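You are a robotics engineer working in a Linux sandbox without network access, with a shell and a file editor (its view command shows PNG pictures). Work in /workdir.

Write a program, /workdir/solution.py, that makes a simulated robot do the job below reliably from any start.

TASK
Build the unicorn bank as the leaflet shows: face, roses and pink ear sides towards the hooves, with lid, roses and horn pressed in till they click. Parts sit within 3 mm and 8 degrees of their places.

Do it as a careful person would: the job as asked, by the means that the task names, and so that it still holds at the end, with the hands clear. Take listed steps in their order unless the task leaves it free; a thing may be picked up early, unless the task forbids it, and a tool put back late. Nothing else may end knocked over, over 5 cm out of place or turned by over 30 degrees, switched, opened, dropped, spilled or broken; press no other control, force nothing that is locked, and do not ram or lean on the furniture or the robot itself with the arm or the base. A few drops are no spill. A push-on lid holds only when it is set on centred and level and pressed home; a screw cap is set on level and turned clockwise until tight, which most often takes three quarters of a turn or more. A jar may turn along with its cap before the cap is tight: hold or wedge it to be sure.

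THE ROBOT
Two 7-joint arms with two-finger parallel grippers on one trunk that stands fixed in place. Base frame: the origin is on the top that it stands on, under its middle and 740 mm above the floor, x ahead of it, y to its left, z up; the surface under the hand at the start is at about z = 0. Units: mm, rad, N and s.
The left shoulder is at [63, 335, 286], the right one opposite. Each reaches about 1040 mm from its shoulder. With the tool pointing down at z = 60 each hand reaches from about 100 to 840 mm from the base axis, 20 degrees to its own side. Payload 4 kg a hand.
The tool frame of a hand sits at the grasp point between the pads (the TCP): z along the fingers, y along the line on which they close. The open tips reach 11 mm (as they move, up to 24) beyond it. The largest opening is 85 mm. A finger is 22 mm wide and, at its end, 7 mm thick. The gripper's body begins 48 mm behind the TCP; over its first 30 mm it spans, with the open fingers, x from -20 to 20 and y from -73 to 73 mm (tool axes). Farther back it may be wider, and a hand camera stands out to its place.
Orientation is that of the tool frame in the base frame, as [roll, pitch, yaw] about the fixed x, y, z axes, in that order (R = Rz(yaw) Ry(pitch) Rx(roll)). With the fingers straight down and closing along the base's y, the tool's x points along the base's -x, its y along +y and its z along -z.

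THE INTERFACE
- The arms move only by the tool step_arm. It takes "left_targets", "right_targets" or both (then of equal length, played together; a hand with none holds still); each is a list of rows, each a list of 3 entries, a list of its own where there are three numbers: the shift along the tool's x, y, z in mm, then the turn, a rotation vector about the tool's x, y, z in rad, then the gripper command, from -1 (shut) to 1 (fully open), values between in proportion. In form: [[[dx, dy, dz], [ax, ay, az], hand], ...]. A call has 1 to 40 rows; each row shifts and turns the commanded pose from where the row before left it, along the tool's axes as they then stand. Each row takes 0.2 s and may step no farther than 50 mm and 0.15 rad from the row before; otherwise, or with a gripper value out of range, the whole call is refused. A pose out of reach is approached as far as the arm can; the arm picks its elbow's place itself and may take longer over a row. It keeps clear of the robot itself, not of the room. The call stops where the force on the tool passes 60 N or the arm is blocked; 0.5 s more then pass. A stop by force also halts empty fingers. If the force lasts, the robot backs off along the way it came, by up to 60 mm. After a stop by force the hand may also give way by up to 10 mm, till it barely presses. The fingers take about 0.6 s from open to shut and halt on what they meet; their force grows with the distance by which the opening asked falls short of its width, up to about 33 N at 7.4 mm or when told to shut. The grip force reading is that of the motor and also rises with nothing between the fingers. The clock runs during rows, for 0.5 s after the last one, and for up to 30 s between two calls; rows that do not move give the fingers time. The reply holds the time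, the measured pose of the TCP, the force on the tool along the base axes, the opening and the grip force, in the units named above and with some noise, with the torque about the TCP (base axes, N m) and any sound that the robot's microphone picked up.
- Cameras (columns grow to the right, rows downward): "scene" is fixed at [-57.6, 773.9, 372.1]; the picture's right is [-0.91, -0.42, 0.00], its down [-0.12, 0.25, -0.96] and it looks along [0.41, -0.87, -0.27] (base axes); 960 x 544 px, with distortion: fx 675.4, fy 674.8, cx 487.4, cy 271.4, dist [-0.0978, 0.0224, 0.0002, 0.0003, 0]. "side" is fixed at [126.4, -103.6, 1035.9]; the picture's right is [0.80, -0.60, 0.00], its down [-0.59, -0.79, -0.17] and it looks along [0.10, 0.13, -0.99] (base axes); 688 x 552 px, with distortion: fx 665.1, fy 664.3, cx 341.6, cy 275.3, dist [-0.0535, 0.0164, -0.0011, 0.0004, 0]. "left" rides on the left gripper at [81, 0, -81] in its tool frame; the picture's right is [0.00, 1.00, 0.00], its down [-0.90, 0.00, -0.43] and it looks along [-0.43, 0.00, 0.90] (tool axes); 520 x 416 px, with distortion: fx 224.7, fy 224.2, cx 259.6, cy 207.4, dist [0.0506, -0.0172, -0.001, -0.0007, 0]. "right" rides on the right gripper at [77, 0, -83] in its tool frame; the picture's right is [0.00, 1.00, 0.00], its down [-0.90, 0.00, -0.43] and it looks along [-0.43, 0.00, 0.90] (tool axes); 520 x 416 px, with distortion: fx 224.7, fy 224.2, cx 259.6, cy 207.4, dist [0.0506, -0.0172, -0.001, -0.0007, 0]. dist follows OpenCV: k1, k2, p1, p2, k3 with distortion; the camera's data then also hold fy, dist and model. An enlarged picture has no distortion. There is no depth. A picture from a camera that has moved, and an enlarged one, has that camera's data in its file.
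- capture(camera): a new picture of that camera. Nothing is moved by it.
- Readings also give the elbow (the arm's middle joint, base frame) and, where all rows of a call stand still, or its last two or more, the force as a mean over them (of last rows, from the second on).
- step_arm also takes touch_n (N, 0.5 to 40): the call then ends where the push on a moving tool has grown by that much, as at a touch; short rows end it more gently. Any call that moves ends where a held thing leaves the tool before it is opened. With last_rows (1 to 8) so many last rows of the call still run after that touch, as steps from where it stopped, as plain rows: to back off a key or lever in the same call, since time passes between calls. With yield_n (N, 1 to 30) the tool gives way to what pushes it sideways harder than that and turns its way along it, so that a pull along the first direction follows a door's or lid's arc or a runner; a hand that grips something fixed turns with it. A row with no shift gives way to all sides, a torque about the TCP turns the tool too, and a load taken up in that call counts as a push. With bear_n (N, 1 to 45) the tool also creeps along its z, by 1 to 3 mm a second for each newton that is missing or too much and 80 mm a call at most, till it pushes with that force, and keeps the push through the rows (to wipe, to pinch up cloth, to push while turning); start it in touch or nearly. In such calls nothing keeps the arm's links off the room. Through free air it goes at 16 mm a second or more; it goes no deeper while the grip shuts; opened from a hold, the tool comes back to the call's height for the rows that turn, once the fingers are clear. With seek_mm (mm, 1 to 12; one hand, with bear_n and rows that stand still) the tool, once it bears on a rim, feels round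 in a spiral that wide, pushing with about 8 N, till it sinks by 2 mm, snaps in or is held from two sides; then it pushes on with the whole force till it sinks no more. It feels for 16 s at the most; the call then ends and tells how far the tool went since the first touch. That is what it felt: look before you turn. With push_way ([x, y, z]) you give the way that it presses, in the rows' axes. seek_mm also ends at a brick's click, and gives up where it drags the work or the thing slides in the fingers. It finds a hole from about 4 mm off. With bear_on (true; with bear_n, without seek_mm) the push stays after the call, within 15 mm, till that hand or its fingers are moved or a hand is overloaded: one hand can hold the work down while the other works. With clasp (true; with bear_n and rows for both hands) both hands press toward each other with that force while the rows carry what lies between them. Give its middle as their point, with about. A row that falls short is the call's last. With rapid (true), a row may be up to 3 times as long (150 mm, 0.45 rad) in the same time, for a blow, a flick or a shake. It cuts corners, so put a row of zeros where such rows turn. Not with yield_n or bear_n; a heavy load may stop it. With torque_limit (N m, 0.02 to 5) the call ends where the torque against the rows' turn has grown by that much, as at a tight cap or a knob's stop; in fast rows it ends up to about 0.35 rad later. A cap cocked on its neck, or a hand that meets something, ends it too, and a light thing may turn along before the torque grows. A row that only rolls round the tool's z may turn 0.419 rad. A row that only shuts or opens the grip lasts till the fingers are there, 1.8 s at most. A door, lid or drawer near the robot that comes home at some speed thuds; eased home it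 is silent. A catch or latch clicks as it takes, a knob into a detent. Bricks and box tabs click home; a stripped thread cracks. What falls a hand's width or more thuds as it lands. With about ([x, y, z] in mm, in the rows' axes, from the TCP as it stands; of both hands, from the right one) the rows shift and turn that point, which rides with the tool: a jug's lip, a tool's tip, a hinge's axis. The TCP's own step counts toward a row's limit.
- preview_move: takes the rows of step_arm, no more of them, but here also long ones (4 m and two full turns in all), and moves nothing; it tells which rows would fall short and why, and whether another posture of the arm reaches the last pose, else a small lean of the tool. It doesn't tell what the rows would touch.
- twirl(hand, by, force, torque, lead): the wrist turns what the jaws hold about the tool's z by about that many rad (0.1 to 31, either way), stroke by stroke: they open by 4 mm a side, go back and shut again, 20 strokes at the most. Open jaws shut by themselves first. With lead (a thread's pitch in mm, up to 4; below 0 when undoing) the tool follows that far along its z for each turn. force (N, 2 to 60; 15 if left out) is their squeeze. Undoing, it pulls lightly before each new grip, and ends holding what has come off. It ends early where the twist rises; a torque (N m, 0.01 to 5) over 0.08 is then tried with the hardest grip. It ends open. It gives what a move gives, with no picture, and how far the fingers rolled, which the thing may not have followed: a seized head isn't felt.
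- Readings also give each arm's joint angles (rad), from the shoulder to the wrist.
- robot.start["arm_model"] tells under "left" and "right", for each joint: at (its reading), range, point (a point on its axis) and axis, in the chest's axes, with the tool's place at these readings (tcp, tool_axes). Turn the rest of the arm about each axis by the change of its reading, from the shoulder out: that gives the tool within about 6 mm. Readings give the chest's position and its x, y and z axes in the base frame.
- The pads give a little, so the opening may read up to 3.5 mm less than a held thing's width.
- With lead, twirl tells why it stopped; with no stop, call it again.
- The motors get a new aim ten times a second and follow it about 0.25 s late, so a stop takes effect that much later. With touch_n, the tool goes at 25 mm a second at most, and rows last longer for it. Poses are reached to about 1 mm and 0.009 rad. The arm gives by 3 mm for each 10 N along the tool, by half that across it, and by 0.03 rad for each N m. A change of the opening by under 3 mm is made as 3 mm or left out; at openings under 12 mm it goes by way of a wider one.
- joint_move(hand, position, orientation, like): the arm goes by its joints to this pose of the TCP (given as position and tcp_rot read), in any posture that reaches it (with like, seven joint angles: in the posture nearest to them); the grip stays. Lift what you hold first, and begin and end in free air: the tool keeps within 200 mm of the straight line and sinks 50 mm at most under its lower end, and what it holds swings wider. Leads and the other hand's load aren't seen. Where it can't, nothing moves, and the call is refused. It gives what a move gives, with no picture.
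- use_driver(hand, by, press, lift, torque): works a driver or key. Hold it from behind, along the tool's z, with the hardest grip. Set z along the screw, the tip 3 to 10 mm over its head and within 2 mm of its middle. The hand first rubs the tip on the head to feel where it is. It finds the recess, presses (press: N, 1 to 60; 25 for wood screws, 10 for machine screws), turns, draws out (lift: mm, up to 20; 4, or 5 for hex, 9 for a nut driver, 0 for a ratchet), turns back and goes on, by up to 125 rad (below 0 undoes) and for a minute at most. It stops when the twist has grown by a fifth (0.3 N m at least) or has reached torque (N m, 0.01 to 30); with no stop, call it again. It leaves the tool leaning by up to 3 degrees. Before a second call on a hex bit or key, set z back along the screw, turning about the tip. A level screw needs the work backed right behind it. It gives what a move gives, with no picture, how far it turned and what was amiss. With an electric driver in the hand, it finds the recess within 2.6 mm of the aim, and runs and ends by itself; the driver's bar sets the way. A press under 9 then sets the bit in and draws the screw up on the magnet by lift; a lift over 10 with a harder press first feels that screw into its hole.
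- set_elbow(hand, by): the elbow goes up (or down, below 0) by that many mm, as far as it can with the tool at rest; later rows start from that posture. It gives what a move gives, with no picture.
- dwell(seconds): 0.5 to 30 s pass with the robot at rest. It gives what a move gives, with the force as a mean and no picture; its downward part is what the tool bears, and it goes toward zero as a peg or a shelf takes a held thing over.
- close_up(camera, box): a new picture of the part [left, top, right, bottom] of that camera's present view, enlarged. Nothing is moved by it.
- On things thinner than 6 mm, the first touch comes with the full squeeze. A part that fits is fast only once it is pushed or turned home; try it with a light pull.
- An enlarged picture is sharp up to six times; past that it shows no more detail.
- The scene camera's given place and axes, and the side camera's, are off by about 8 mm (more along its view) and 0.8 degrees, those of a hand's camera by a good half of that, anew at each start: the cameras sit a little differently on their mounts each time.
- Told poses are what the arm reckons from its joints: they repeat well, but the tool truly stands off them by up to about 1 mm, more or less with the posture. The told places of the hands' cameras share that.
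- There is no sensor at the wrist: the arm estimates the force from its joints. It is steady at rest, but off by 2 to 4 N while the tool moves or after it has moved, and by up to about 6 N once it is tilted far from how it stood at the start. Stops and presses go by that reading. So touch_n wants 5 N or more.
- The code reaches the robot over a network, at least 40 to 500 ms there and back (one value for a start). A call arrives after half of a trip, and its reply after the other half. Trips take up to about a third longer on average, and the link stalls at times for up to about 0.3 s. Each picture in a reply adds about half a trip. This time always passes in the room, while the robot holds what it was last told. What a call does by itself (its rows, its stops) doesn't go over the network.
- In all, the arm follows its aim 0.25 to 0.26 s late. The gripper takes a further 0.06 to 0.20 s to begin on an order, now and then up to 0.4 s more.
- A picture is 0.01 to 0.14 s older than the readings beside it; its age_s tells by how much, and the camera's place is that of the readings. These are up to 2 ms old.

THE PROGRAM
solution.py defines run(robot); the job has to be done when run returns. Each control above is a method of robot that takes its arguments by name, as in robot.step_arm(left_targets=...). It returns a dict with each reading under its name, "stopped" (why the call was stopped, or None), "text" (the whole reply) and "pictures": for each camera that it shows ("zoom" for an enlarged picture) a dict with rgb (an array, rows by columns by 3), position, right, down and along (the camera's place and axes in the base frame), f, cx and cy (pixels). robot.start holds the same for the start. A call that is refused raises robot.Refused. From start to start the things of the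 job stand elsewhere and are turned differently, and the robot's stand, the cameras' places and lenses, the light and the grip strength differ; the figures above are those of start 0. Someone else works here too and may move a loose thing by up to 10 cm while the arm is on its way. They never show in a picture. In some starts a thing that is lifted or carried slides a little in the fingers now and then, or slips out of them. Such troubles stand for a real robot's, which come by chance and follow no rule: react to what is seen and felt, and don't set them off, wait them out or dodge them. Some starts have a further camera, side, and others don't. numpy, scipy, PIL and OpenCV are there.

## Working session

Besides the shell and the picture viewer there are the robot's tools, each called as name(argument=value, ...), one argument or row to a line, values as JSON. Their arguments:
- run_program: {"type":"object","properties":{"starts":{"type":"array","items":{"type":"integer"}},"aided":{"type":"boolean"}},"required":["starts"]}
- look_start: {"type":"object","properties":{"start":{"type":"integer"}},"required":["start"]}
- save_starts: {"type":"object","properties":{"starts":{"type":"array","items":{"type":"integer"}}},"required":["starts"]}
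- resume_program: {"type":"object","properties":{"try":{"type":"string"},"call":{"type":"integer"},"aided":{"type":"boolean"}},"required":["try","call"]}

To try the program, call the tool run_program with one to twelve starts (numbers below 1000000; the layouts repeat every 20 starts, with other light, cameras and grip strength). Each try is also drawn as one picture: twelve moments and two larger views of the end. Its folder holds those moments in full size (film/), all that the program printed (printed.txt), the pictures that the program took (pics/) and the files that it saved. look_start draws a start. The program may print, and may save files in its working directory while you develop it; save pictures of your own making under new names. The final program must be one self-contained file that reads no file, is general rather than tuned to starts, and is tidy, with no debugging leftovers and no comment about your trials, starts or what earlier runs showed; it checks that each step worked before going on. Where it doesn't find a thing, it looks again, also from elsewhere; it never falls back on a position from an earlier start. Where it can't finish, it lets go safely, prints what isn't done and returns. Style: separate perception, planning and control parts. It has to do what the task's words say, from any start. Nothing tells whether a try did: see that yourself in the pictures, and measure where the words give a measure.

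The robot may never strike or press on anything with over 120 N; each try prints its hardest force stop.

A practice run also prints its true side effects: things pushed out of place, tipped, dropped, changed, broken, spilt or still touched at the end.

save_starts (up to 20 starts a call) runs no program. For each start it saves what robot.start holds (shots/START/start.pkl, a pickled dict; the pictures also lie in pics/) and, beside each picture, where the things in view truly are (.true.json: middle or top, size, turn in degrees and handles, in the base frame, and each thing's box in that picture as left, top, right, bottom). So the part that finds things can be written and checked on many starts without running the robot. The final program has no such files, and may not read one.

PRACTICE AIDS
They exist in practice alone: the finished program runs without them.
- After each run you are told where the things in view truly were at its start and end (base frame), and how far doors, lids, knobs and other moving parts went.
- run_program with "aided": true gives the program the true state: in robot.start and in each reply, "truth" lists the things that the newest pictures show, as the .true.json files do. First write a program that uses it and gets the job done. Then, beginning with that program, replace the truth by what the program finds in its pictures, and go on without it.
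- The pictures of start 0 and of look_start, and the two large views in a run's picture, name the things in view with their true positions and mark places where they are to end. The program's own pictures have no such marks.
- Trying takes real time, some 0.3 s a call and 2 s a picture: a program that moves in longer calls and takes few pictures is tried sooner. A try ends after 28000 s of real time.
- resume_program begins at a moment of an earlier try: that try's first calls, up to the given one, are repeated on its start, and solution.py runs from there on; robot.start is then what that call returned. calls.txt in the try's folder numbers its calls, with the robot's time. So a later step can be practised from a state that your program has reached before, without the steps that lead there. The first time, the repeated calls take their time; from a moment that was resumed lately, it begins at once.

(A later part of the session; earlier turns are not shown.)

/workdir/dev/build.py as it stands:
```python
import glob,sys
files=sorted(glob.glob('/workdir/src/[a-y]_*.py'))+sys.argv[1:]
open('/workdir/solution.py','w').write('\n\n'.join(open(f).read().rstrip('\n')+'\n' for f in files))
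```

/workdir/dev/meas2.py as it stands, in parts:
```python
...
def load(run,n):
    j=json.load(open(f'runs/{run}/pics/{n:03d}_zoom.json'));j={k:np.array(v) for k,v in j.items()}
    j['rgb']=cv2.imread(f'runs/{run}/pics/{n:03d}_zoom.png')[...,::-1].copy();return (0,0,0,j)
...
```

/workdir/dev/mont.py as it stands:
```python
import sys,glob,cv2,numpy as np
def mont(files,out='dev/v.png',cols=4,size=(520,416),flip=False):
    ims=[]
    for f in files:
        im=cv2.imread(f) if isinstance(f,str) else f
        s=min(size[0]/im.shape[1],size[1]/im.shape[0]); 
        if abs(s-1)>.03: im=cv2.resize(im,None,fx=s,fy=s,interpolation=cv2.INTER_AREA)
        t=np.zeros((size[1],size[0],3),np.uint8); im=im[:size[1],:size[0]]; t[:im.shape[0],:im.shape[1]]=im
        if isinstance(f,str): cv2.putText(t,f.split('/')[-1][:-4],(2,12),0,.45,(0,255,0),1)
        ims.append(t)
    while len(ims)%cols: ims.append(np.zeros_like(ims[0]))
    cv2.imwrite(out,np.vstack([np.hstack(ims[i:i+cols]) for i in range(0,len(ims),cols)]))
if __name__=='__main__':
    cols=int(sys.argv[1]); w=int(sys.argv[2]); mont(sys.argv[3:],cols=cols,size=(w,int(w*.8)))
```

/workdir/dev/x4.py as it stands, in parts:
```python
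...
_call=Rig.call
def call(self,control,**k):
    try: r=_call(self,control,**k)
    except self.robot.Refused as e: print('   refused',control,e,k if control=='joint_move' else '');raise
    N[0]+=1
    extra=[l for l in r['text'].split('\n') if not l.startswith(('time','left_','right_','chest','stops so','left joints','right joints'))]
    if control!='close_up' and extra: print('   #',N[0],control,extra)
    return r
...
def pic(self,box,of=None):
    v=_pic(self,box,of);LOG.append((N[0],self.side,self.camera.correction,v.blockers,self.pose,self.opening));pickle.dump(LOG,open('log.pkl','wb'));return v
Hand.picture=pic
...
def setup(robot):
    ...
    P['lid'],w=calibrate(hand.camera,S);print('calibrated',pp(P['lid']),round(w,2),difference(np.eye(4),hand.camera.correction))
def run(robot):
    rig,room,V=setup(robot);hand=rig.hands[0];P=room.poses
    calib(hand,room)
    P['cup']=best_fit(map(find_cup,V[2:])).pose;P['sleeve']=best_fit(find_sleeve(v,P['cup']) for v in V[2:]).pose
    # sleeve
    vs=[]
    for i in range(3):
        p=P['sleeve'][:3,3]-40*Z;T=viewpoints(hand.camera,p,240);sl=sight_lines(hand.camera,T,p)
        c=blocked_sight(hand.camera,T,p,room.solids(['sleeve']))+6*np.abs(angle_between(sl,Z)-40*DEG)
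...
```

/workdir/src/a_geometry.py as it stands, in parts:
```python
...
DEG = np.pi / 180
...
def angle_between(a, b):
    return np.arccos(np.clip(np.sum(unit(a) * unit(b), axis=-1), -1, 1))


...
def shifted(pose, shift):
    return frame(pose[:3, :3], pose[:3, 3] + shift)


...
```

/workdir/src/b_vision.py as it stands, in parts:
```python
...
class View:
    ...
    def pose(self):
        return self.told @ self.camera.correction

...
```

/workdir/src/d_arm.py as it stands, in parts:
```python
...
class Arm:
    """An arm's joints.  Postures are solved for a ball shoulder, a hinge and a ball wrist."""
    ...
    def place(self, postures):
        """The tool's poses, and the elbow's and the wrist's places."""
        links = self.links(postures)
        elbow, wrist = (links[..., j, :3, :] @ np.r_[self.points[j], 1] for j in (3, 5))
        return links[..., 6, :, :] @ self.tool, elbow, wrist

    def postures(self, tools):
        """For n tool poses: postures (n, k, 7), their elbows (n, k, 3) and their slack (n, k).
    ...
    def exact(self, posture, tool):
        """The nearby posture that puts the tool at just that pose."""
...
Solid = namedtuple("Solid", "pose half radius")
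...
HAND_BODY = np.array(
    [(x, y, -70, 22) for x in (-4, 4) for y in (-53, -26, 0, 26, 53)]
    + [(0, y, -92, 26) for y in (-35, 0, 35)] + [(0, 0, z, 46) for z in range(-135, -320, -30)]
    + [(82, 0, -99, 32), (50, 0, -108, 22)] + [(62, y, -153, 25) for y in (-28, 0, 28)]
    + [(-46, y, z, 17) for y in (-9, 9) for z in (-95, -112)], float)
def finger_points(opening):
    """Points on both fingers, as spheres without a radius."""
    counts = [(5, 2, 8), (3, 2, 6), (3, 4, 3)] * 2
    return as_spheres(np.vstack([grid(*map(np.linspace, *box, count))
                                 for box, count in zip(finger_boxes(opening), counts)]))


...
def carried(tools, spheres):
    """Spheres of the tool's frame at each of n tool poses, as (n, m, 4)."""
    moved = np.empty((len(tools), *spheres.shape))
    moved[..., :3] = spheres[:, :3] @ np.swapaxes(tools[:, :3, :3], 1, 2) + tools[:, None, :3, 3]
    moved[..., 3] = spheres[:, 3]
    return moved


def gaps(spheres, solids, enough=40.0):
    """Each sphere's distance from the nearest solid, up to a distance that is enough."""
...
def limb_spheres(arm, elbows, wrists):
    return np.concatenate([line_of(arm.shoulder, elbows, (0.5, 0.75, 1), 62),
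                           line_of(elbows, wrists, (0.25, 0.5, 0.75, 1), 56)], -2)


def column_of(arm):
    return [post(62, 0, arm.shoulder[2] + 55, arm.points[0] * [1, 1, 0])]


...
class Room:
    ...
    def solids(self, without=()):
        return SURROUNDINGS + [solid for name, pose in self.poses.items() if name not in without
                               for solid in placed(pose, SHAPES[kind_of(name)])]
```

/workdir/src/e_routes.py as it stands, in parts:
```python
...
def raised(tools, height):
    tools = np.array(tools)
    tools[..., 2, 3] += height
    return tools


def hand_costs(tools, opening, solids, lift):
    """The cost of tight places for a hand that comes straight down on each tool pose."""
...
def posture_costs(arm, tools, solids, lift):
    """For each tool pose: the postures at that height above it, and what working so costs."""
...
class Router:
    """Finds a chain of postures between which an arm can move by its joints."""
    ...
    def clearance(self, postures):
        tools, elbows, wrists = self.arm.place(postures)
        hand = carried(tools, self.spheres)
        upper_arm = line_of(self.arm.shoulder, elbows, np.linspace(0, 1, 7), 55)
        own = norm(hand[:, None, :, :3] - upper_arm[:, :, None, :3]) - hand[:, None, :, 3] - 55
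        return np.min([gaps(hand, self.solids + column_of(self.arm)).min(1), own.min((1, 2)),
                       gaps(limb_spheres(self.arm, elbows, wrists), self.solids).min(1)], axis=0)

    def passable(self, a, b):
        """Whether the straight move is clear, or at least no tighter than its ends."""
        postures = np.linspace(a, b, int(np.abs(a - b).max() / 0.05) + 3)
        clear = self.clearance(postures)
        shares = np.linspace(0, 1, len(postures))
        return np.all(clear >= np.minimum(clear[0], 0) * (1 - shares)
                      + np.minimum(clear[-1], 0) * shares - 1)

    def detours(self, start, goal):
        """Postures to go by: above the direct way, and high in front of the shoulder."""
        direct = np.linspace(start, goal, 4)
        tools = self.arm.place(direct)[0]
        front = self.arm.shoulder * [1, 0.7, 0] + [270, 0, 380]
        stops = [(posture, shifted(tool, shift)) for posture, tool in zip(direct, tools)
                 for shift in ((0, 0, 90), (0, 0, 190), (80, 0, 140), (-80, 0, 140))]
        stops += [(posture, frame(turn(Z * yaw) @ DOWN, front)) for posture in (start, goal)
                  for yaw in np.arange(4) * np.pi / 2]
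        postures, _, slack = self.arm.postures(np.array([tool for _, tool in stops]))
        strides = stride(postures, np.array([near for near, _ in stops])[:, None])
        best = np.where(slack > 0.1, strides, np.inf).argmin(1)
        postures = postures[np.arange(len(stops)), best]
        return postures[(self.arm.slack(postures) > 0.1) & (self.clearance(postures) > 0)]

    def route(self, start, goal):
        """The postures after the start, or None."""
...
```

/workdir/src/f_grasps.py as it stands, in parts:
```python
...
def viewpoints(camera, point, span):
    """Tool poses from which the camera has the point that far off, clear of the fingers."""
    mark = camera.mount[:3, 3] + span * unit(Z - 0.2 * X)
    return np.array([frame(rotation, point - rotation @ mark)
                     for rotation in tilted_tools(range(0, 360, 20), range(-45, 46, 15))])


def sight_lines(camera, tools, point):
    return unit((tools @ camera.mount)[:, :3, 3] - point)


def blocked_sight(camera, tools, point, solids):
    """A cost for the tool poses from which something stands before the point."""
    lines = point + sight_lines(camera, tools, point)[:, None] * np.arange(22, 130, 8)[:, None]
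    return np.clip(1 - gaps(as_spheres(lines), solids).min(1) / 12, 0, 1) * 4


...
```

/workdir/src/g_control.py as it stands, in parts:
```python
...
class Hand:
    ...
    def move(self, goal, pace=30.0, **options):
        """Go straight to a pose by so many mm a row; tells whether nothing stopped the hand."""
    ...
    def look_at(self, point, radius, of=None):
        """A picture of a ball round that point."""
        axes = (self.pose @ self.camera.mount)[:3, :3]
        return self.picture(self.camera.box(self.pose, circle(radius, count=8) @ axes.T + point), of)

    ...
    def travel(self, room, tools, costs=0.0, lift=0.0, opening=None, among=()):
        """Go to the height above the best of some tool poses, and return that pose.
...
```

```bash
cd /workdir && cat > dev/route.py <<'EOF'
from lib import *
ad,sol,sph,(start,tools,costs,opening,lift),near=pickle.load(open(sys.argv[1]+'/route.pkl','rb'))
arm=Arm.__new__(Arm);arm.__dict__=ad;sol=[Solid(*s) for s in sol];near=[Solid(*s) for s in near]
r=Router(arm,sol,opening,[]);r.spheres=sph
P,W=posture_costs(arm,tools,sol,lift);H=hand_costs(tools,opening,near+column_of(arm),lift)
i=(W.min(1)+H+costs).argmin();print('start',start,r.clearance(start[None]),'\n',tools[i],W[i].min(),H[i])
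for h in (0,lift):
    p,e,s=arm.postures(raised(tools[i:i+1],h));k=np.argsort(-s[0])[:3];print(p[0,k],s[0,k],e[0,k])
    for so in sol:
        g=gaps(limb_spheres(arm,e[0,k],(raised(tools[i],h)[:3,3]-310*tools[i,:3,2])),[so]).min(-1)
        if g.min()<5: print('  limb',so.pose[:3,3],so.half,g)
for so in near:
    g=min(gaps(carried(tools[i:i+1],sp),[so]).min() for sp in (HAND_BODY,finger_points(opening)))
    if g<3: print('  hand',so.pose[:3,3],so.half,so.radius,g)
goal=arm.exact(P[i,W[i].argmin()],raised(tools[i],lift));print(goal,r.clearance(np.linspace(start,goal,12)),r.route(start,goal))
EOF
python3 dev/route.py runs/013_start17
```

```text
start [-0.442  0.398 -0.037  1.845 -0.117  0.993  2.203] [27.081] 
 [[ -0.955  -0.297   0.001 352.292]
 [ -0.297   0.955  -0.003  39.621]
 [  0.     -0.003  -1.    116.614]
 [  0.      0.      0.      1.   ]] 0.5320763324691629 0.5607476635514019
[[-1.576 -0.981 -1.729  1.889  2.103 -1.268 -0.109]
 [ 1.565  0.981  1.413  1.889  2.103 -1.268 -0.109]
 [-1.638 -0.81  -1.96   1.889  2.271 -1.073 -0.258]] [0.641 0.641 0.641] [[ 57.527 -16.71  519.918]
 [ 57.527 -16.71  519.918]
 [ 75.983  28.925 576.049]]
  limb [-20.   0. 550.] [  0.   0. 550.] [-27.693 -27.693  -6.753]
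[[ 0.322  0.383 -0.631  1.713  0.246  1.124  1.815]
 [ 0.066  0.509 -1.065  1.713  0.473  1.203  1.587]
 [ 0.779  0.33   0.     1.713 -0.002  1.096  2.062]] [0.818 0.818 0.818] [[204.868 283.352 676.218]
 [260.264 319.566 653.375]
 [152.719 237.291 684.009]]
[ 0.777  0.319 -0.     1.729 -0.002  1.091  2.063] [27.081 16.263  8.167  2.062 -2.539 -5.481 -5.724 -1.655  7.884  8.492 15.288 30.136] None
```

```bash
cd /workdir && cat >> dev/route.py <<'EOF'
D=r.detours(start,goal);print(len(D),[(r.passable(start,d),r.passable(d,goal)) for d in D])
q=np.linspace(start,goal,12);T,e,w=arm.place(q);print(T[:,:3,3].round().T,w.round().T)
for so in sol:
    g=min(gaps(carried(T,sph),[so]).min(),gaps(limb_spheres(arm,e,w),[so]).min())
    if g<3: print('  hit',so.pose[:3,3],so.half,so.radius,g)
EOF
python3 dev/route.py runs/013_start17 | tail -12
```

```text
 [ 0.066  0.509 -1.065  1.713  0.473  1.203  1.587]
 [ 0.779  0.33   0.     1.713 -0.002  1.096  2.062]] [0.818 0.818 0.818] [[204.868 283.352 676.218]
 [260.264 319.566 653.375]
 [152.719 237.291 684.009]]
[ 0.777  0.319 -0.     1.729 -0.002  1.091  2.063] [27.081 16.263  8.167  2.062 -2.539 -5.481 -5.724 -1.655  7.884  8.492 15.288 30.136] None
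13 [(np.False_, np.False_), (np.False_, np.False_), (np.False_, np.True_), (np.False_, np.True_), (np.False_, np.True_), (np.False_, np.True_), (np.False_, np.True_), (np.False_, np.True_), (np.False_, np.True_), (np.False_, np.True_), (np.False_, np.True_), (np.False_, np.True_), (np.False_, np.True_)]
[[423. 436. 445. 451. 452. 450. 444. 433. 419. 400. 378. 352.]
 [450. 414. 377. 338. 299. 259. 220. 181. 143. 107.  72.  40.]
 [172. 177. 182. 187. 192. 198. 203. 209. 214. 220. 226. 232.]] [[434. 451. 462. 469. 471. 468. 460. 447. 430. 408. 382. 352.]
 [494. 452. 409. 366. 321. 277. 233. 190. 149. 110.  74.  41.]
 [478. 484. 489. 495. 501. 506. 512. 518. 524. 529. 535. 541.]]
  hit [625.    0.  642.5] [ 200.  2000.    47.5] 0.0 -5.724254608154297
```

```bash
cd /workdir && python3 - <<'EOF'
s=open('src/e_routes.py').read()
s=s.replace('''        """Postures to go by: above the direct way, and high in front of the shoulder."""''','''        """Postures to go by: above and behind the direct way, and in front of the shoulder."""''')
s=s.replace("[270, 0, 380]","[230, 0, 320]")
s=s.replace('''                 for shift in ((0, 0, 90), (0, 0, 190), (80, 0, 140), (-80, 0, 140))]''','''                 for shift in ((0, 0, 70), (0, 0, 170), (80, 0, 110), (-70, 0, 10), (-80, 0, 110),
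                               (-150, 0, 60))]''')
open('src/e_routes.py','w').write(s)
s=open('dev/x4.py').read()
a=s.index('def run(robot)')
open('dev/h0.py','w').write(s[:a].replace("LOG.append((N[0],","LOG.append((N[0],").replace("def call(self,control,**k):\n","def call(self,control,**k):\n    N[0]+=1\n").replace("    N[0]+=1\n    extra","    extra"))
open('dev/x4.py','w').write(s[a:])
EOF
cat > dev/x5.py <<'EOF'
def run(robot):
    rig,room,V=setup(robot);P=room.poses;rng=np.random.default_rng(0);out=[]
    hand=rig.hands[0];p=P['lid'][:3,3].copy()
    def shot(tag):
        v=hand.look_at(p,66);r=rig.readings
        out.append((tag,r['pictures']['zoom'],v.blockers,hand.pose,hand.posture))
    for i in range(16):
        T=viewpoints(hand.camera,p,rng.uniform(130,220));sl=sight_lines(hand.camera,T,p)
        c=blocked_sight(hand.camera,T,p,room.solids(['lid']))+8*np.maximum(angle_between(sl,Z)-45*DEG,0)+rng.uniform(0,12,len(T))
        t=hand.travel(room,T,c);shot('r%d'%i)
        if i in(0,5,10):
            for d in((50,0,10),(0,60,10),(-40,0,10),(0,-60,10),(0,0,70)):
                hand.move(shifted(t,t[:3,:3]@np.array(d)*[1,1,0]+Z*d[2]));shot('t%d'%i)
    pickle.dump(out,open('cal.pkl','wb'))
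EOF
python3 dev/build.py dev/h0.py dev/x5.py; python3 dev/route.py runs/013_start17 | grep -A2 "^\[ 0.777" | cut -c1-400 | head -3
```

```text
[ 0.777  0.319 -0.     1.729 -0.002  1.091  2.063] [27.081 16.263  8.167  2.062 -2.539 -5.481 -5.724 -1.655  7.884  8.492 15.288 30.136] [array([ 0.461,  0.208, -0.   ,  1.926, -0.048,  1.034,  2.036]), array([ 0.777,  0.319, -0.   ,  1.729, -0.002,  1.091,  2.063])]
21 [(np.True_, np.True_), (np.False_, np.False_), (np.True_, np.False_), (np.True_, np.True_), (np.True_, np.True_), (np.True_, np.True_), (np.False_, np.True_), (np.True_, np.True_), (np.False_, np.True_), (np.False_, np.True_), (np.True_, np.True_), (np.False_, np.True_), (np.False_, np.True_), (np.False_, np.True_), (np.False_, np.True_), (np.False_, np.True_), (np.False_, np.True_), (np.False_
[[423. 436. 445. 451. 452. 450. 444. 433. 419. 400. 378. 352.]
```

run_program(
  starts=[17,9],
)

```text
start 17: the program ran to its end; ended at 124 s after 75 calls; force stops 0; side effects: none; picture: runs/014_start17/film.png
truly, at the start (base frame, mm): bank cup middle [331.0, 85.0, 45.0], turned -88.0 degrees; face sleeve middle [373.0, 451.0, 49.0], turned -26.0 degrees; foam ear middle [361.0, -50.0, 35.0], turned -97.0 degrees; foam ear middle [354.0, -105.0, 35.0], turned -97.0 degrees; maned bank lid middle [236.0, 336.0, 28.0], turned -158.0 degrees; peg rose middle [179.0, 213.0, 10.0], turned -10.0 degrees; peg rose middle [206.0, -14.0, 10.0], turned 62.0 degrees; peg rose middle [323.0, -46.0, 19.0], turned -52.0 degrees; peg horn middle [382.0, -105.0, 17.0], turned 130.0 degrees; bank first parts board middle [314.0, 339.0, 5.0], turned -87.0 degrees; bank second parts board middle [314.0, -100.0, 11.0], turned -97.0 degrees; leaflet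 middle [575.0, 89.0, 133.0], turned -90.0 degrees
truly, at the end (base frame, mm): bank cup middle [331.0, 85.0, 45.0], turned -88.0 degrees; face sleeve middle [373.0, 451.0, 49.0], turned -26.0 degrees; foam ear middle [361.0, -50.0, 35.0], turned -97.0 degrees; foam ear middle [354.0, -105.0, 35.0], turned -97.0 degrees; maned bank lid middle [236.0, 336.0, 28.0], turned -158.0 degrees; peg rose middle [179.0, 213.0, 10.0], turned -10.0 degrees; peg rose middle [206.0, -14.0, 10.0], turned 62.0 degrees; peg rose middle [323.0, -46.0, 19.0], turned -52.0 degrees; peg horn middle [382.0, -105.0, 17.0], turned 130.0 degrees; bank first parts board middle [314.0, 339.0, 5.0], turned -87.0 degrees; leaflet middle [575.0, 89.0, 133.0], turned -90.0 degrees
leaflet [477.  87.   0.] yaw -90.0 tilt 0.0
rack [309.32 -96.27  -0.01] yaw -96.6 tilt 0.0
board [309.05 343.64   0.  ] yaw 3.0 tilt 0.0
cup [334.29  89.31   3.95] yaw -87.6 tilt 0.3
lid [230.87 340.1   25.95] yaw -158.0 tilt 1.7
sleeve [370.9  461.52  92.68] yaw -0.0 tilt 7.4
left ear [355.41 -46.26  18.99] yaw -96.6 tilt 0.0
right ear [ 349.05 -100.89   18.99] yaw -96.6 tilt 0.0

start 9: the program ran to its end; ended at 98 s after 72 calls; force stops 0; side effects: none; picture: runs/014_start9/film.png
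truly, at the start (base frame, mm): bank cup middle [356.0, 21.0, 45.0], turned -91.0 degrees; face sleeve middle [444.0, 366.0, 48.0], turned -46.0 degrees; foam ear middle [338.0, -111.0, 35.0], turned -85.0 degrees; foam ear middle [343.0, -166.0, 35.0], turned -85.0 degrees; maned bank lid middle [372.0, 200.0, 28.0], turned -56.0 degrees; peg rose middle [460.0, -136.0, 10.0], turned -85.0 degrees; peg rose middle [187.0, -151.0, 10.0], turned 16.0 degrees; peg rose middle [197.0, -271.0, 10.0], turned -6.0 degrees; peg horn middle [155.0, -78.0, 8.0], turned -153.0 degrees; leaflet middle [614.0, 21.0, 133.0], turned -93.0 degrees; bank second parts board middle [303.0, -169.0, 11.0], turned -85.0 degrees; bank first parts board middle [322.0, 277.0, 5.0], turned -117.0 degrees
truly, at the end (base frame, mm): bank cup middle [356.0, 21.0, 45.0], turned -91.0 degrees; face sleeve middle [444.0, 366.0, 48.0], turned -46.0 degrees; foam ear middle [338.0, -111.0, 35.0], turned -85.0 degrees; foam ear middle [343.0, -166.0, 35.0], turned -85.0 degrees; maned bank lid middle [372.0, 200.0, 28.0], turned -56.0 degrees; peg rose middle [460.0, -136.0, 10.0], turned -85.0 degrees; peg rose middle [187.0, -151.0, 10.0], turned 16.0 degrees; peg rose middle [197.0, -271.0, 10.0], turned -6.0 degrees; peg horn middle [155.0, -78.0, 8.0], turned -153.0 degrees; bank first parts board middle [322.0, 277.0, 5.0], turned -117.0 degrees; leaflet middle [614.0, 21.0, 133.0], turned -93.0 degrees; bank second parts board middle [303.0, -169.0, 11.0], turned -85.0 degrees
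leaflet [529.42  26.74   0.  ] yaw -92.0 tilt 0.0
rack [ 310.69 -173.27   -0.01] yaw -84.8 tilt 0.0
board [326.33 279.13  -0.  ] yaw -27.4 tilt 0.0
cup [368.33  22.87   0.08] yaw -91.3 tilt 0.4
lid [375.18 203.51  21.99] yaw -55.8 tilt 0.7
sleeve [449.91 372.28  90.67] yaw 0.0 tilt 5.8
left ear [ 345.59 -114.9    18.99] yaw -84.8 tilt 0.0
right ear [ 350.53 -169.67   18.99] yaw -84.8 tilt 0.0
```

```bash
cd /workdir; ls; ls src dev runs; wc -l src/*.py; cat src/a_geometry.py src/b_vision.py
```

```text
dev
pics
runs
shots
solution.py
src
start0
dev:
base.py
build.py
cal0.py
cal17.npy
h0.py
leaf.py
lib.py
m0.png
m1.png
meas.py
meas2.py
mont.py
ortho.py
route.py
t1.py
t2.py
t3.py
t4.py
t5.py
t6.py
t7.py
t8.py
t9.py
truths.py
v.png
v2.png
x1.py
x2.py
x3.py
x4.py
x5.py

runs:
002_start17
003_start17
004_start17
005_start17
006_start17
007_start0
007_start1
007_start2
007_start3
007_start4
007_start5
007_start6
007_start7
007_start8
007_start9
008_start0
009_start0
009_start1
010_start12
010_start16
010_start18
010_start2
010_start4
010_start5
010_start7
010_start9
011_start5
012_start17
013_start17
014_start17
014_start9

src:
a_geometry.py
b_vision.py
c_finders.py
d_arm.py
e_routes.py
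f_grasps.py
g_control.py
  207 src/a_geometry.py
  251 src/b_vision.py
  386 src/c_finders.py
  246 src/d_arm.py
  143 src/e_routes.py
   50 src/f_grasps.py
  142 src/g_control.py
 1425 total
"""Builds the unicorn bank: sleeve, lid, three roses, two ears and the horn.

The file has five parts: geometry and the parts' dimensions, perception (pictures to
poses), planning (poses to grasps and routes), control (routes to robot calls) and the
job itself.  Lengths are in mm, angles in rad, poses are 4 x 4 matrices in the base frame.
"""
import heapq
import itertools
from collections import namedtuple

import cv2
import numpy as np
from scipy.optimize import least_squares
from scipy.spatial.transform import Rotation

# ======================================================================================
# Geometry
# ======================================================================================

X, Y, Z = np.eye(3)
DOWN = np.diag([-1.0, 1.0, -1.0])       # fingers down, camera towards the robot
DEG = np.pi / 180


class Trouble(Exception):
    """A step did not work out; the message tells what was seen or felt."""


def norm(v):
    return np.linalg.norm(v, axis=-1)


def unit(v):
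    v = np.asarray(v, float)
    return v / np.maximum(norm(v), 1e-12)[..., None]


def wrap(angle):
    return (angle + np.pi) % (2 * np.pi) - np.pi


def turn(vector):
    """The rotation matrix of a rotation vector."""
    return cv2.Rodrigues(np.array(vector, float))[0]


def turn_vector(rotation):
    return Rotation.from_matrix(rotation).as_rotvec()


def swing(a, b):
    """The rotation vector of the least turn that takes direction a to direction b."""
    axis = np.cross(a, b)
    angle = np.arctan2(norm(axis), np.dot(a, b))
    if norm(axis) < 1e-9:
        axis = np.cross(a, X if abs(a[0]) < 0.9 else Y)
    return unit(axis) * angle


def angle_between(a, b):
    return np.arccos(np.clip(np.sum(unit(a) * unit(b), axis=-1), -1, 1))


def heading(angle):
    return np.array([np.cos(angle), np.sin(angle), 0.0])


def frame(rotation=None, place=(0, 0, 0)):
    pose = np.eye(4)
    if rotation is not None:
        pose[:3, :3] = rotation
    pose[:3, 3] = place
    return pose


def level_frame(place, yaw):
    return frame(turn(Z * yaw), place)


def axis_frame(place, axis):
    """A pose whose z runs along the given axis."""
    return frame(turn(swing(Z, unit(axis))), place)


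def yaw_of(pose):
    return np.arctan2(pose[1, 0] - pose[0, 1], pose[0, 0] + pose[1, 1])


def inverse(pose):
    return frame(pose[:3, :3].T, -pose[:3, :3].T @ pose[:3, 3])


def apply(pose, points):
    return np.asarray(points, float) @ pose[:3, :3].T + pose[:3, 3]


def shifted(pose, shift):
    return frame(pose[:3, :3], pose[:3, 3] + shift)


def nudged(pose, change):
    """The pose shifted by change[:3] and turned about its own origin by change[3:]."""
    return frame(turn(change[3:]) @ pose[:3, :3], pose[:3, 3] + change[:3])


def difference(a, b):
    """The change that nudges pose a into pose b."""
    return np.r_[b[:3, 3] - a[:3, 3], turn_vector(b[:3, :3] @ a[:3, :3].T)]


def distance(a, b):
    return norm(a[:3, 3] - b[:3, 3])


def circle(radius, centre=(0, 0, 0), count=36):
    angles = np.linspace(0, 2 * np.pi, count, endpoint=False)
    return np.c_[np.cos(angles), np.sin(angles), np.zeros(count)] * radius + centre


def rectangle(centre, width, depth):
    corners = np.array([[-1, -1, 0], [1, -1, 0], [1, 1, 0], [-1, 1, 0]])
    return corners * [width / 2, depth / 2, 0] + centre


def grid(*axes):
    return np.array(list(itertools.product(*axes)), float)


# ======================================================================================
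# Dimensions.  Every part's z points up when it is built in, and its -y to the hooves.
# ======================================================================================

# Cup: origin in the middle of its foot.
CUP_HEIGHT, CUP_OUTER, CUP_FOOT, FOOT_HEIGHT = 90.0, 45.4, 53.9, 4.0
HOOVES, HOOF_RADIUS, HOOF_HEIGHT = np.array([[-25, -57.5, 0], [25, -57.5, 0]]), 12.5, 9.0

# Sleeve: origin in the middle of its upper rim.
SLEEVE_HEIGHT, SLEEVE_OUTER, SLEEVE_INNER = 85.0, 48.9, 46.4
SLEEVE_SEAT = 89.0                      # height of its rim on the cup
CHEEK_ANGLE, CHEEK_DEPTH = 35 * DEG, 57.0

# Lid: origin in the middle of its upper face.
LID_RADIUS, LID_DEPTH, LID_SEAT = 49.0, 13.4, 93.0
HOLE_RADIUS, SLOT_SIZE, COIN_SLOT_SIZE = 2.85, (11.5, 4.5), (28.0, 3.5)
COIN_SLOT = np.array([0, 36.5, 0])
MANE_FOOT, MANE_SIZE = np.array([0, 21.5, 0]), np.array([8.5, 23.0, 24.6])

# Where the leaflet puts each part on the lid, in the leaflet's order.
ROSE_HOLES = {"blue": (-25.5, -22.5, 0), "pink": (0, -34, 0), "yellow": (25.5, -22.5, 0)}
EAR_SLOTS = {"left ear": (-29.1, 9, 0), "right ear": (29.1, 9, 0)}
HORN_HOLE = {"horn": (0, -4, 0)}
SEATS = {name: np.array(place, float)
         for name, place in {**ROSE_HOLES, **EAR_SLOTS, **HORN_HOLE}.items()}

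# Roses and horn: origin where the peg meets the body.  Profiles are (height, radius).
PEG_LENGTH = 10.0
PEG = [(-10, 1.7), (-8.9, 2.75), (0, 2.75)]
ROSE_DISC = [(0, 9.5), (6, 9.5)]
ROSE_PETALS = [(6, 6.8), (14, 9.5), (16.5, 5.0)]
HORN_BODY = [(0, 10.5), (15, 10.5), (60, 0.6)]

# Ear: origin where the tab meets the body.  Outlines are (half width, height).
EAR_THICKNESS, EAR_TAB = 4.0, (11.0, 10.0)
EAR_OUTLINE = [(10.5, 0), (12.5, 13), (10.8, 23), (6.0, 34), (0, 41)]
EAR_PINK = [(6.6, 4.6), (8.0, 13), (6.8, 21), (3.7, 29), (0, 34)]

# Parts boards: origin in the middle, on the table.  One of them carries the racks.
BOARD_SIZE, BOARD_TOP, RACK_TOP = 200.0, 9.0, 21.0
RACK_HOLES = np.array([(-60, -50, 0), (-15, -50, 0), (30, -50, 0), (60, 40, 0)]) + Z * RACK_TOP
EAR_STANDS = {"left ear": np.array([-55, 40, 19.0]), "right ear": np.array([0, 40, 19.0])}
RACK_BLOCKS = [((118, 28), (-15, -50, 0)), ((28, 28), (60, 40, 0)),
               ((30, 17), (0, 40, 0)), ((30, 17), (-55, 40, 0))]

# Leaflet: origin in the middle of its lower edge, y away from the reader.
LEAFLET_WIDTH, LEAFLET_LENGTH, LEAFLET_SLOPE = 420.0, 297.0, 63 * DEG

# Gripper, in its tool frame.
MAX_OPENING, PAD_WIDTH, PAD_LENGTH, PAD_THICKNESS = 85.0, 22.0, 38.0, 7.0


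def fingertip(opening):
    """How far the tips reach beyond the TCP at this opening."""
    return 24.0 - 13.0 * (opening / MAX_OPENING) ** 2


def finger_boxes(opening):
    """The fingers and the palm, as (low corner, high corner) in the tool frame."""
    tip, gap = fingertip(opening), opening / 2
    one_side = [((-11, gap, tip - PAD_LENGTH), (11, gap + PAD_THICKNESS, tip)),
                ((-7.5, gap + 5, tip - PAD_LENGTH), (7.5, gap + 13, tip - 7)),
                ((-15, gap, tip - 60), (15, gap + 30, tip - PAD_LENGTH))]
    boxes = [np.array(box, float) for box in one_side]
    boxes += [np.sort(box * [1, -1, 1], axis=0) for box in boxes]
    return boxes + [np.array([(-19.0, -66, -100), (19, 66, -48)])]


def solid_of(profile, count=36):
    """Points on the rings of a turned profile."""
    return np.vstack([circle(radius, (0, 0, height), count) for height, radius in profile])


def mirrored(outline, y):
    """The closed loop of a symmetric flat outline, in the plane at that y."""
    half = np.array([(width, y, height) for width, height in outline], float)
    return np.vstack([half, half[-2::-1] * [-1, 1, 1]])


# ======================================================================================
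# Perception: pictures, and fitting a part's outline to their edges
# ======================================================================================

class Camera:
    """A hand camera: where it rides, how its mount is off, and its colour cast."""

    def __init__(self, picture, tool):
        self.told = inverse(tool) @ picture_pose(picture)
        self.correction = np.eye(4)
        self.calibrated = False
        self.lens = picture
        self.size = np.array(picture["rgb"].shape[1::-1])
        colours = picture["rgb"].reshape(-1, 3).astype(np.float32) + 1
        grey = colours[(colours.min(1) > 50) & (colours.min(1) > 0.72 * colours.max(1))]
        cast = np.median(grey / grey.mean(1, keepdims=True), axis=0) if len(grey) else 1
        self.gain = np.float32(1 / cast)

    @property
    def mount(self):
        return self.told @ self.correction

    def box(self, tool, points):
        """The part of the camera's view that holds these points."""
        local = apply(inverse(tool @ self.mount), points)
        flat = local[:, :2] / np.maximum(local[:, 2:], 1)
        r2 = np.minimum((flat ** 2).sum(1, keepdims=True), 2.0)
        k1, k2 = self.lens["dist"][:2]
        pixels = flat * (1 + k1 * r2 + k2 * r2 ** 2) * self.lens["f"]
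        pixels += [self.lens["cx"], self.lens["cy"]]
        middle = (pixels.min(0) + pixels.max(0)) / 2
        half = np.clip(max(np.ptp(pixels, axis=0) / self.size), 1 / 6, 1) * self.size / 2
        middle = np.clip(middle, half, self.size - half)
        return [int(round(v)) for v in np.r_[middle - half, middle + half]]


def picture_pose(picture):
    u, _, vt = np.linalg.svd(np.column_stack([picture[k] for k in ("right", "down", "along")]))
    return frame(u @ vt, picture["position"])


class View:
    """An enlarged, undistorted picture with its camera and the boxes that may block it."""

    def __init__(self, picture, camera, blockers):
        self.rgb = cv2.GaussianBlur(picture["rgb"].astype(np.float32) * camera.gain, (0, 0), 0.6)
        self.grey = self.rgb.mean(2)
        self.focal = float(picture["f"])
        self.centre = np.array([picture["cx"], picture["cy"]], float)
        self.size = np.array(self.grey.shape[::-1])
        self.camera = camera
        self.told = picture_pose(picture)
        self.blockers = []
        for pose, boxes in blockers:
            boxes = [box + [[-0.5], [0.5]] for box in boxes if self.may_show(pose, box)]
            self.blockers += [(pose, boxes)] if boxes else []

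    @property
    def pose(self):
        return self.told @ self.camera.correction

    @property
    def eye(self):
        return self.pose[:3, 3]

    def project(self, points):
        local = apply(inverse(self.pose), points)
        return local[..., :2] / np.maximum(local[..., 2:], 1) * self.focal + self.centre

    def scale(self, point):
        """Pixels per mm at that point."""
        return self.focal / max(apply(inverse(self.pose), point)[2], 1)

    def rays(self, pixels):
        flat = (np.asarray(pixels, float) - self.centre) / self.focal
        return np.concatenate([flat, np.ones_like(flat[..., :1])], -1) @ self.pose[:3, :3].T

    def on_plane(self, pixels, point, normal=Z):
        rays = self.rays(pixels)
        reach = np.dot(point - self.eye, normal) / np.minimum(rays @ normal, -0.05)
        return self.eye + rays * reach[..., None]

    def at_height(self, pixels, height):
        return self.on_plane(pixels, Z * height)

    def holds(self, pixels, border=2):
        return np.all((pixels > border) & (pixels < self.size - 1 - border), axis=-1)

    def sample(self, pixels, image=None):
        pixels = np.ascontiguousarray(pixels, np.float32)
        return cv2.remap(self.rgb if image is None else image, pixels, None, cv2.INTER_LINEAR,
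                         borderMode=cv2.BORDER_REPLICATE)

    def behind(self, points, pose, boxes):
        """Which points are hidden by one of some boxes, given in the frame of that pose."""
        eye = apply(inverse(pose), self.eye)
        way = (apply(inverse(pose), points) - eye)[..., None, :]
        way = np.where(np.abs(way) < 1e-9, 1e-9, way)
        boxes = np.array(boxes)
        a, b = (boxes[:, 0] - eye) / way, (boxes[:, 1] - eye) / way
        enter, leave = np.minimum(a, b).max(-1), np.maximum(a, b).min(-1)
        return ((enter < leave) & (enter < 1) & (leave > 0)).any(-1)

    def may_show(self, pose, box):
        pixels = self.project(apply(pose, grid(*np.transpose(box))))
        return np.all((pixels.max(0) > 0) & (pixels.min(0) < self.size))

    def sees(self, points):
        """Which points lie in the picture and are not hidden."""
        seen = self.holds(self.project(points))
        for pose, boxes in self.blockers:
            seen[seen] = ~self.behind(points[seen], pose, boxes)
        return seen


def tint(rgb, colour):
    """How clearly each pixel has that colour: above 1 it counts as that colour."""
    red, green, blue = np.moveaxis(rgb, -1, 0)
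    total = red + green + blue + 25
    if colour == "blue":
        return np.minimum((blue - red) / 0.20, (green - red + 0.06 * total) / 0.08) / total
    if colour == "pink":
        return np.minimum((0.5 * (red + blue) - green) / 0.085, (red - blue) / 0.02) / total
    if colour == "wood":
        warm = (red - blue) / total
        return np.minimum(warm / 0.07, (0.075 - (0.5 * (red + blue) - green) / total) / 0.04)
    return np.minimum((red - blue) / 0.37, (green - blue) / 0.2) / (red + blue + 16)  # also gold


Contour = namedtuple("Contour", "points normals kind")
Contour.__doc__ = """Points of a part's outline in its own frame, their outward normals in a
picture, and what lies inside: 'dark', 'light', 'any' or a colour."""


def contour(view, pose, loop, kind, spacing=1.0, inward=False):
    """Spread points along a closed loop of the part."""
    corners = view.project(apply(pose, loop))
    sides, flat = np.roll(loop, -1, 0) - loop, np.roll(corners, -1, 0) - corners
    counts = np.maximum(1, (norm(sides) / spacing).astype(int))
    side = np.repeat(np.arange(len(loop)), counts)
    share = (np.arange(len(side)) - np.repeat(np.cumsum(counts) - counts, counts) + 0.5)
    points = loop[side] + sides[side] * (share / counts[side])[:, None]
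    winding = np.sign(np.sum(corners[:, 0] * flat[:, 1] - corners[:, 1] * flat[:, 0]))
    normals = unit(flat[:, ::-1] * [1, -1])[side] * winding * (-1 if inward else 1)
    return Contour(points, normals, kind)


def only(outline, keep):
    return Contour(outline.points[keep], outline.normals[keep], outline.kind)


def silhouette(view, pose, solid, kind, spacing=1.0):
    """The outline of a convex solid that is given by points."""
    pixels = view.project(apply(pose, solid)).astype(np.float32)
    return contour(view, pose, solid[cv2.convexHull(pixels, returnPoints=False)[:, 0]],
                   kind, spacing)


def covered(view, pose, points, solid, margin=0.0):
    """Which points of the part fall within the picture of a convex solid of it."""
    hull = cv2.convexHull(view.project(apply(pose, solid)).astype(np.float32))[:, 0]
    sides = np.roll(hull, -1, 0) - hull
    outward = unit(sides[:, ::-1] * [1, -1])
    beyond = view.project(apply(pose, points)) @ outward.T - np.sum(hull * outward, 1)
    return beyond.max(1) < margin * view.scale(pose[:3, 3])


def find_edges(view, pixels, outline, reach):
    """The offset (px) of the best edge along each normal, and whether there is one."""
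    offsets = np.arange(-reach - 3, reach + 3.01, 0.5)
    colours = view.sample(pixels[:, None] + offsets[:, None] * outline.normals[:, None])
    slope = (colours[:, 2:] - colours[:, :-2])[:, 3:-3]
    inside, outside = colours[:, :-8], colours[:, 8:]
    level = np.maximum(inside.mean(2), outside.mean(2)) + 20
    if outline.kind in ("dark", "light"):
        strength = slope.mean(2) * (1 if outline.kind == "dark" else -1)
    else:
        strength = norm(slope) / np.sqrt(3)
    weight = 1 - 0.4 * np.minimum(np.abs(offsets[4:-4]) / reach, 1) ** 2
    if outline.kind == "wood":
        weight = weight * (tint(inside, "wood") > 0.8)
    elif outline.kind not in ("dark", "light", "any"):
        within, without = tint(inside, outline.kind), tint(outside, outline.kind)
        weight = weight * ((within > 0.8) & (without < np.maximum(1.0, 0.6 * within)))
    middle = strength[:, 1:-1]
    peak = (middle >= strength[:, :-2]) & (middle >= strength[:, 2:])
    rating = middle * peak * np.broadcast_to(weight, strength.shape)[:, 1:-1]
    best, row = rating.argmax(1) + 1, np.arange(len(pixels))
    before, at, after = (strength[row, best + k] for k in (-1, 0, 1))
    fraction = 0.5 * (before - after) / np.minimum(before - 2 * at + after, -1e-6)
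    found = rating[row, best - 1] > 0.018 * level[row, best]
    return offsets[4:-4][best] + 0.5 * np.clip(fraction, -1, 1), found


Fit = namedtuple("Fit", "pose support")
Fit.__doc__ = "A part's pose, and the share of its visible outline that lies on edges."

FREE = np.array([20, 20, 20, 0.3, 0.3, 0.3])            # how far a fit may stray
STANDING = np.array([20, 20, 0.02, 1e-4, 1e-4, 0.3])


def match_outline(model, pose, views, reach):
    """For every visible outline point: its distance to an edge (px) and that one's slope."""
    misses, slopes, scales, count, total = [], [], [], 0, 0
    for view in views:
        scale = view.scale(pose[:3, 3])
        for outline in model(view, pose):
            total += len(outline.points)
            outline = only(outline, view.sees(apply(pose, outline.points)))
            if not len(outline.points):
                continue
            points = apply(pose, outline.points)
            pixels = view.project(points)
            offset, found = find_edges(view, pixels, outline, max(1.5, round(reach * scale)))
            count += len(points)
            axes = view.pose[:3, :3]
            flat = (pixels - view.centre) / view.focal
            normal = np.c_[outline.normals, -np.sum(outline.normals * flat, 1)] @ axes.T
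            normal *= view.focal / np.maximum((points - view.eye) @ axes[:, 2], 1)[:, None]
            slopes.append(np.c_[normal, np.cross(points - pose[:3, 3], normal)][found])
            misses.append(offset[found])
            scales.append(np.full(found.sum(), scale))
    if not count:
        return np.zeros(0), np.zeros((0, 6)), np.zeros(0), 0
    return (np.concatenate(misses), np.vstack(slopes), np.concatenate(scales),
            max(count, total / 2, 30))


def fit_outline(model, guess, views, reaches=(2, 1, 0.6, 0.6), freedom=FREE):
    """Move a part's model until its outline lies on the pictures' edges."""
    pose = guess
    for reach in reaches:
        misses, slopes, scales, count = match_outline(model, pose, views, reach)
        if len(misses) < 12:
            return Fit(pose, 0.0)
        strayed, change = difference(guess, pose), np.zeros(6)
        for tolerance in (0.6, 0.35, 0.2, 0.2):
            spread = np.maximum(0.4, tolerance * reach * scales)
            weights = 1 / (spread ** 2 + (misses - slopes @ change) ** 2) ** 2 * spread ** 2
            normal = (slopes.T * weights) @ slopes + np.diag(1 / freedom ** 2)
            change = np.linalg.solve(normal, slopes.T @ (weights * misses)
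                                     - strayed / freedom ** 2)
        pose = nudged(pose, change)
    close = np.abs(misses - slopes @ change) < np.maximum(0.8, 0.2 * scales)
    return Fit(pose, close.sum() / count)


def best_fit(fits):
    return max(fits, key=lambda fit: fit.support, default=Fit(np.eye(4), 0.0))
```

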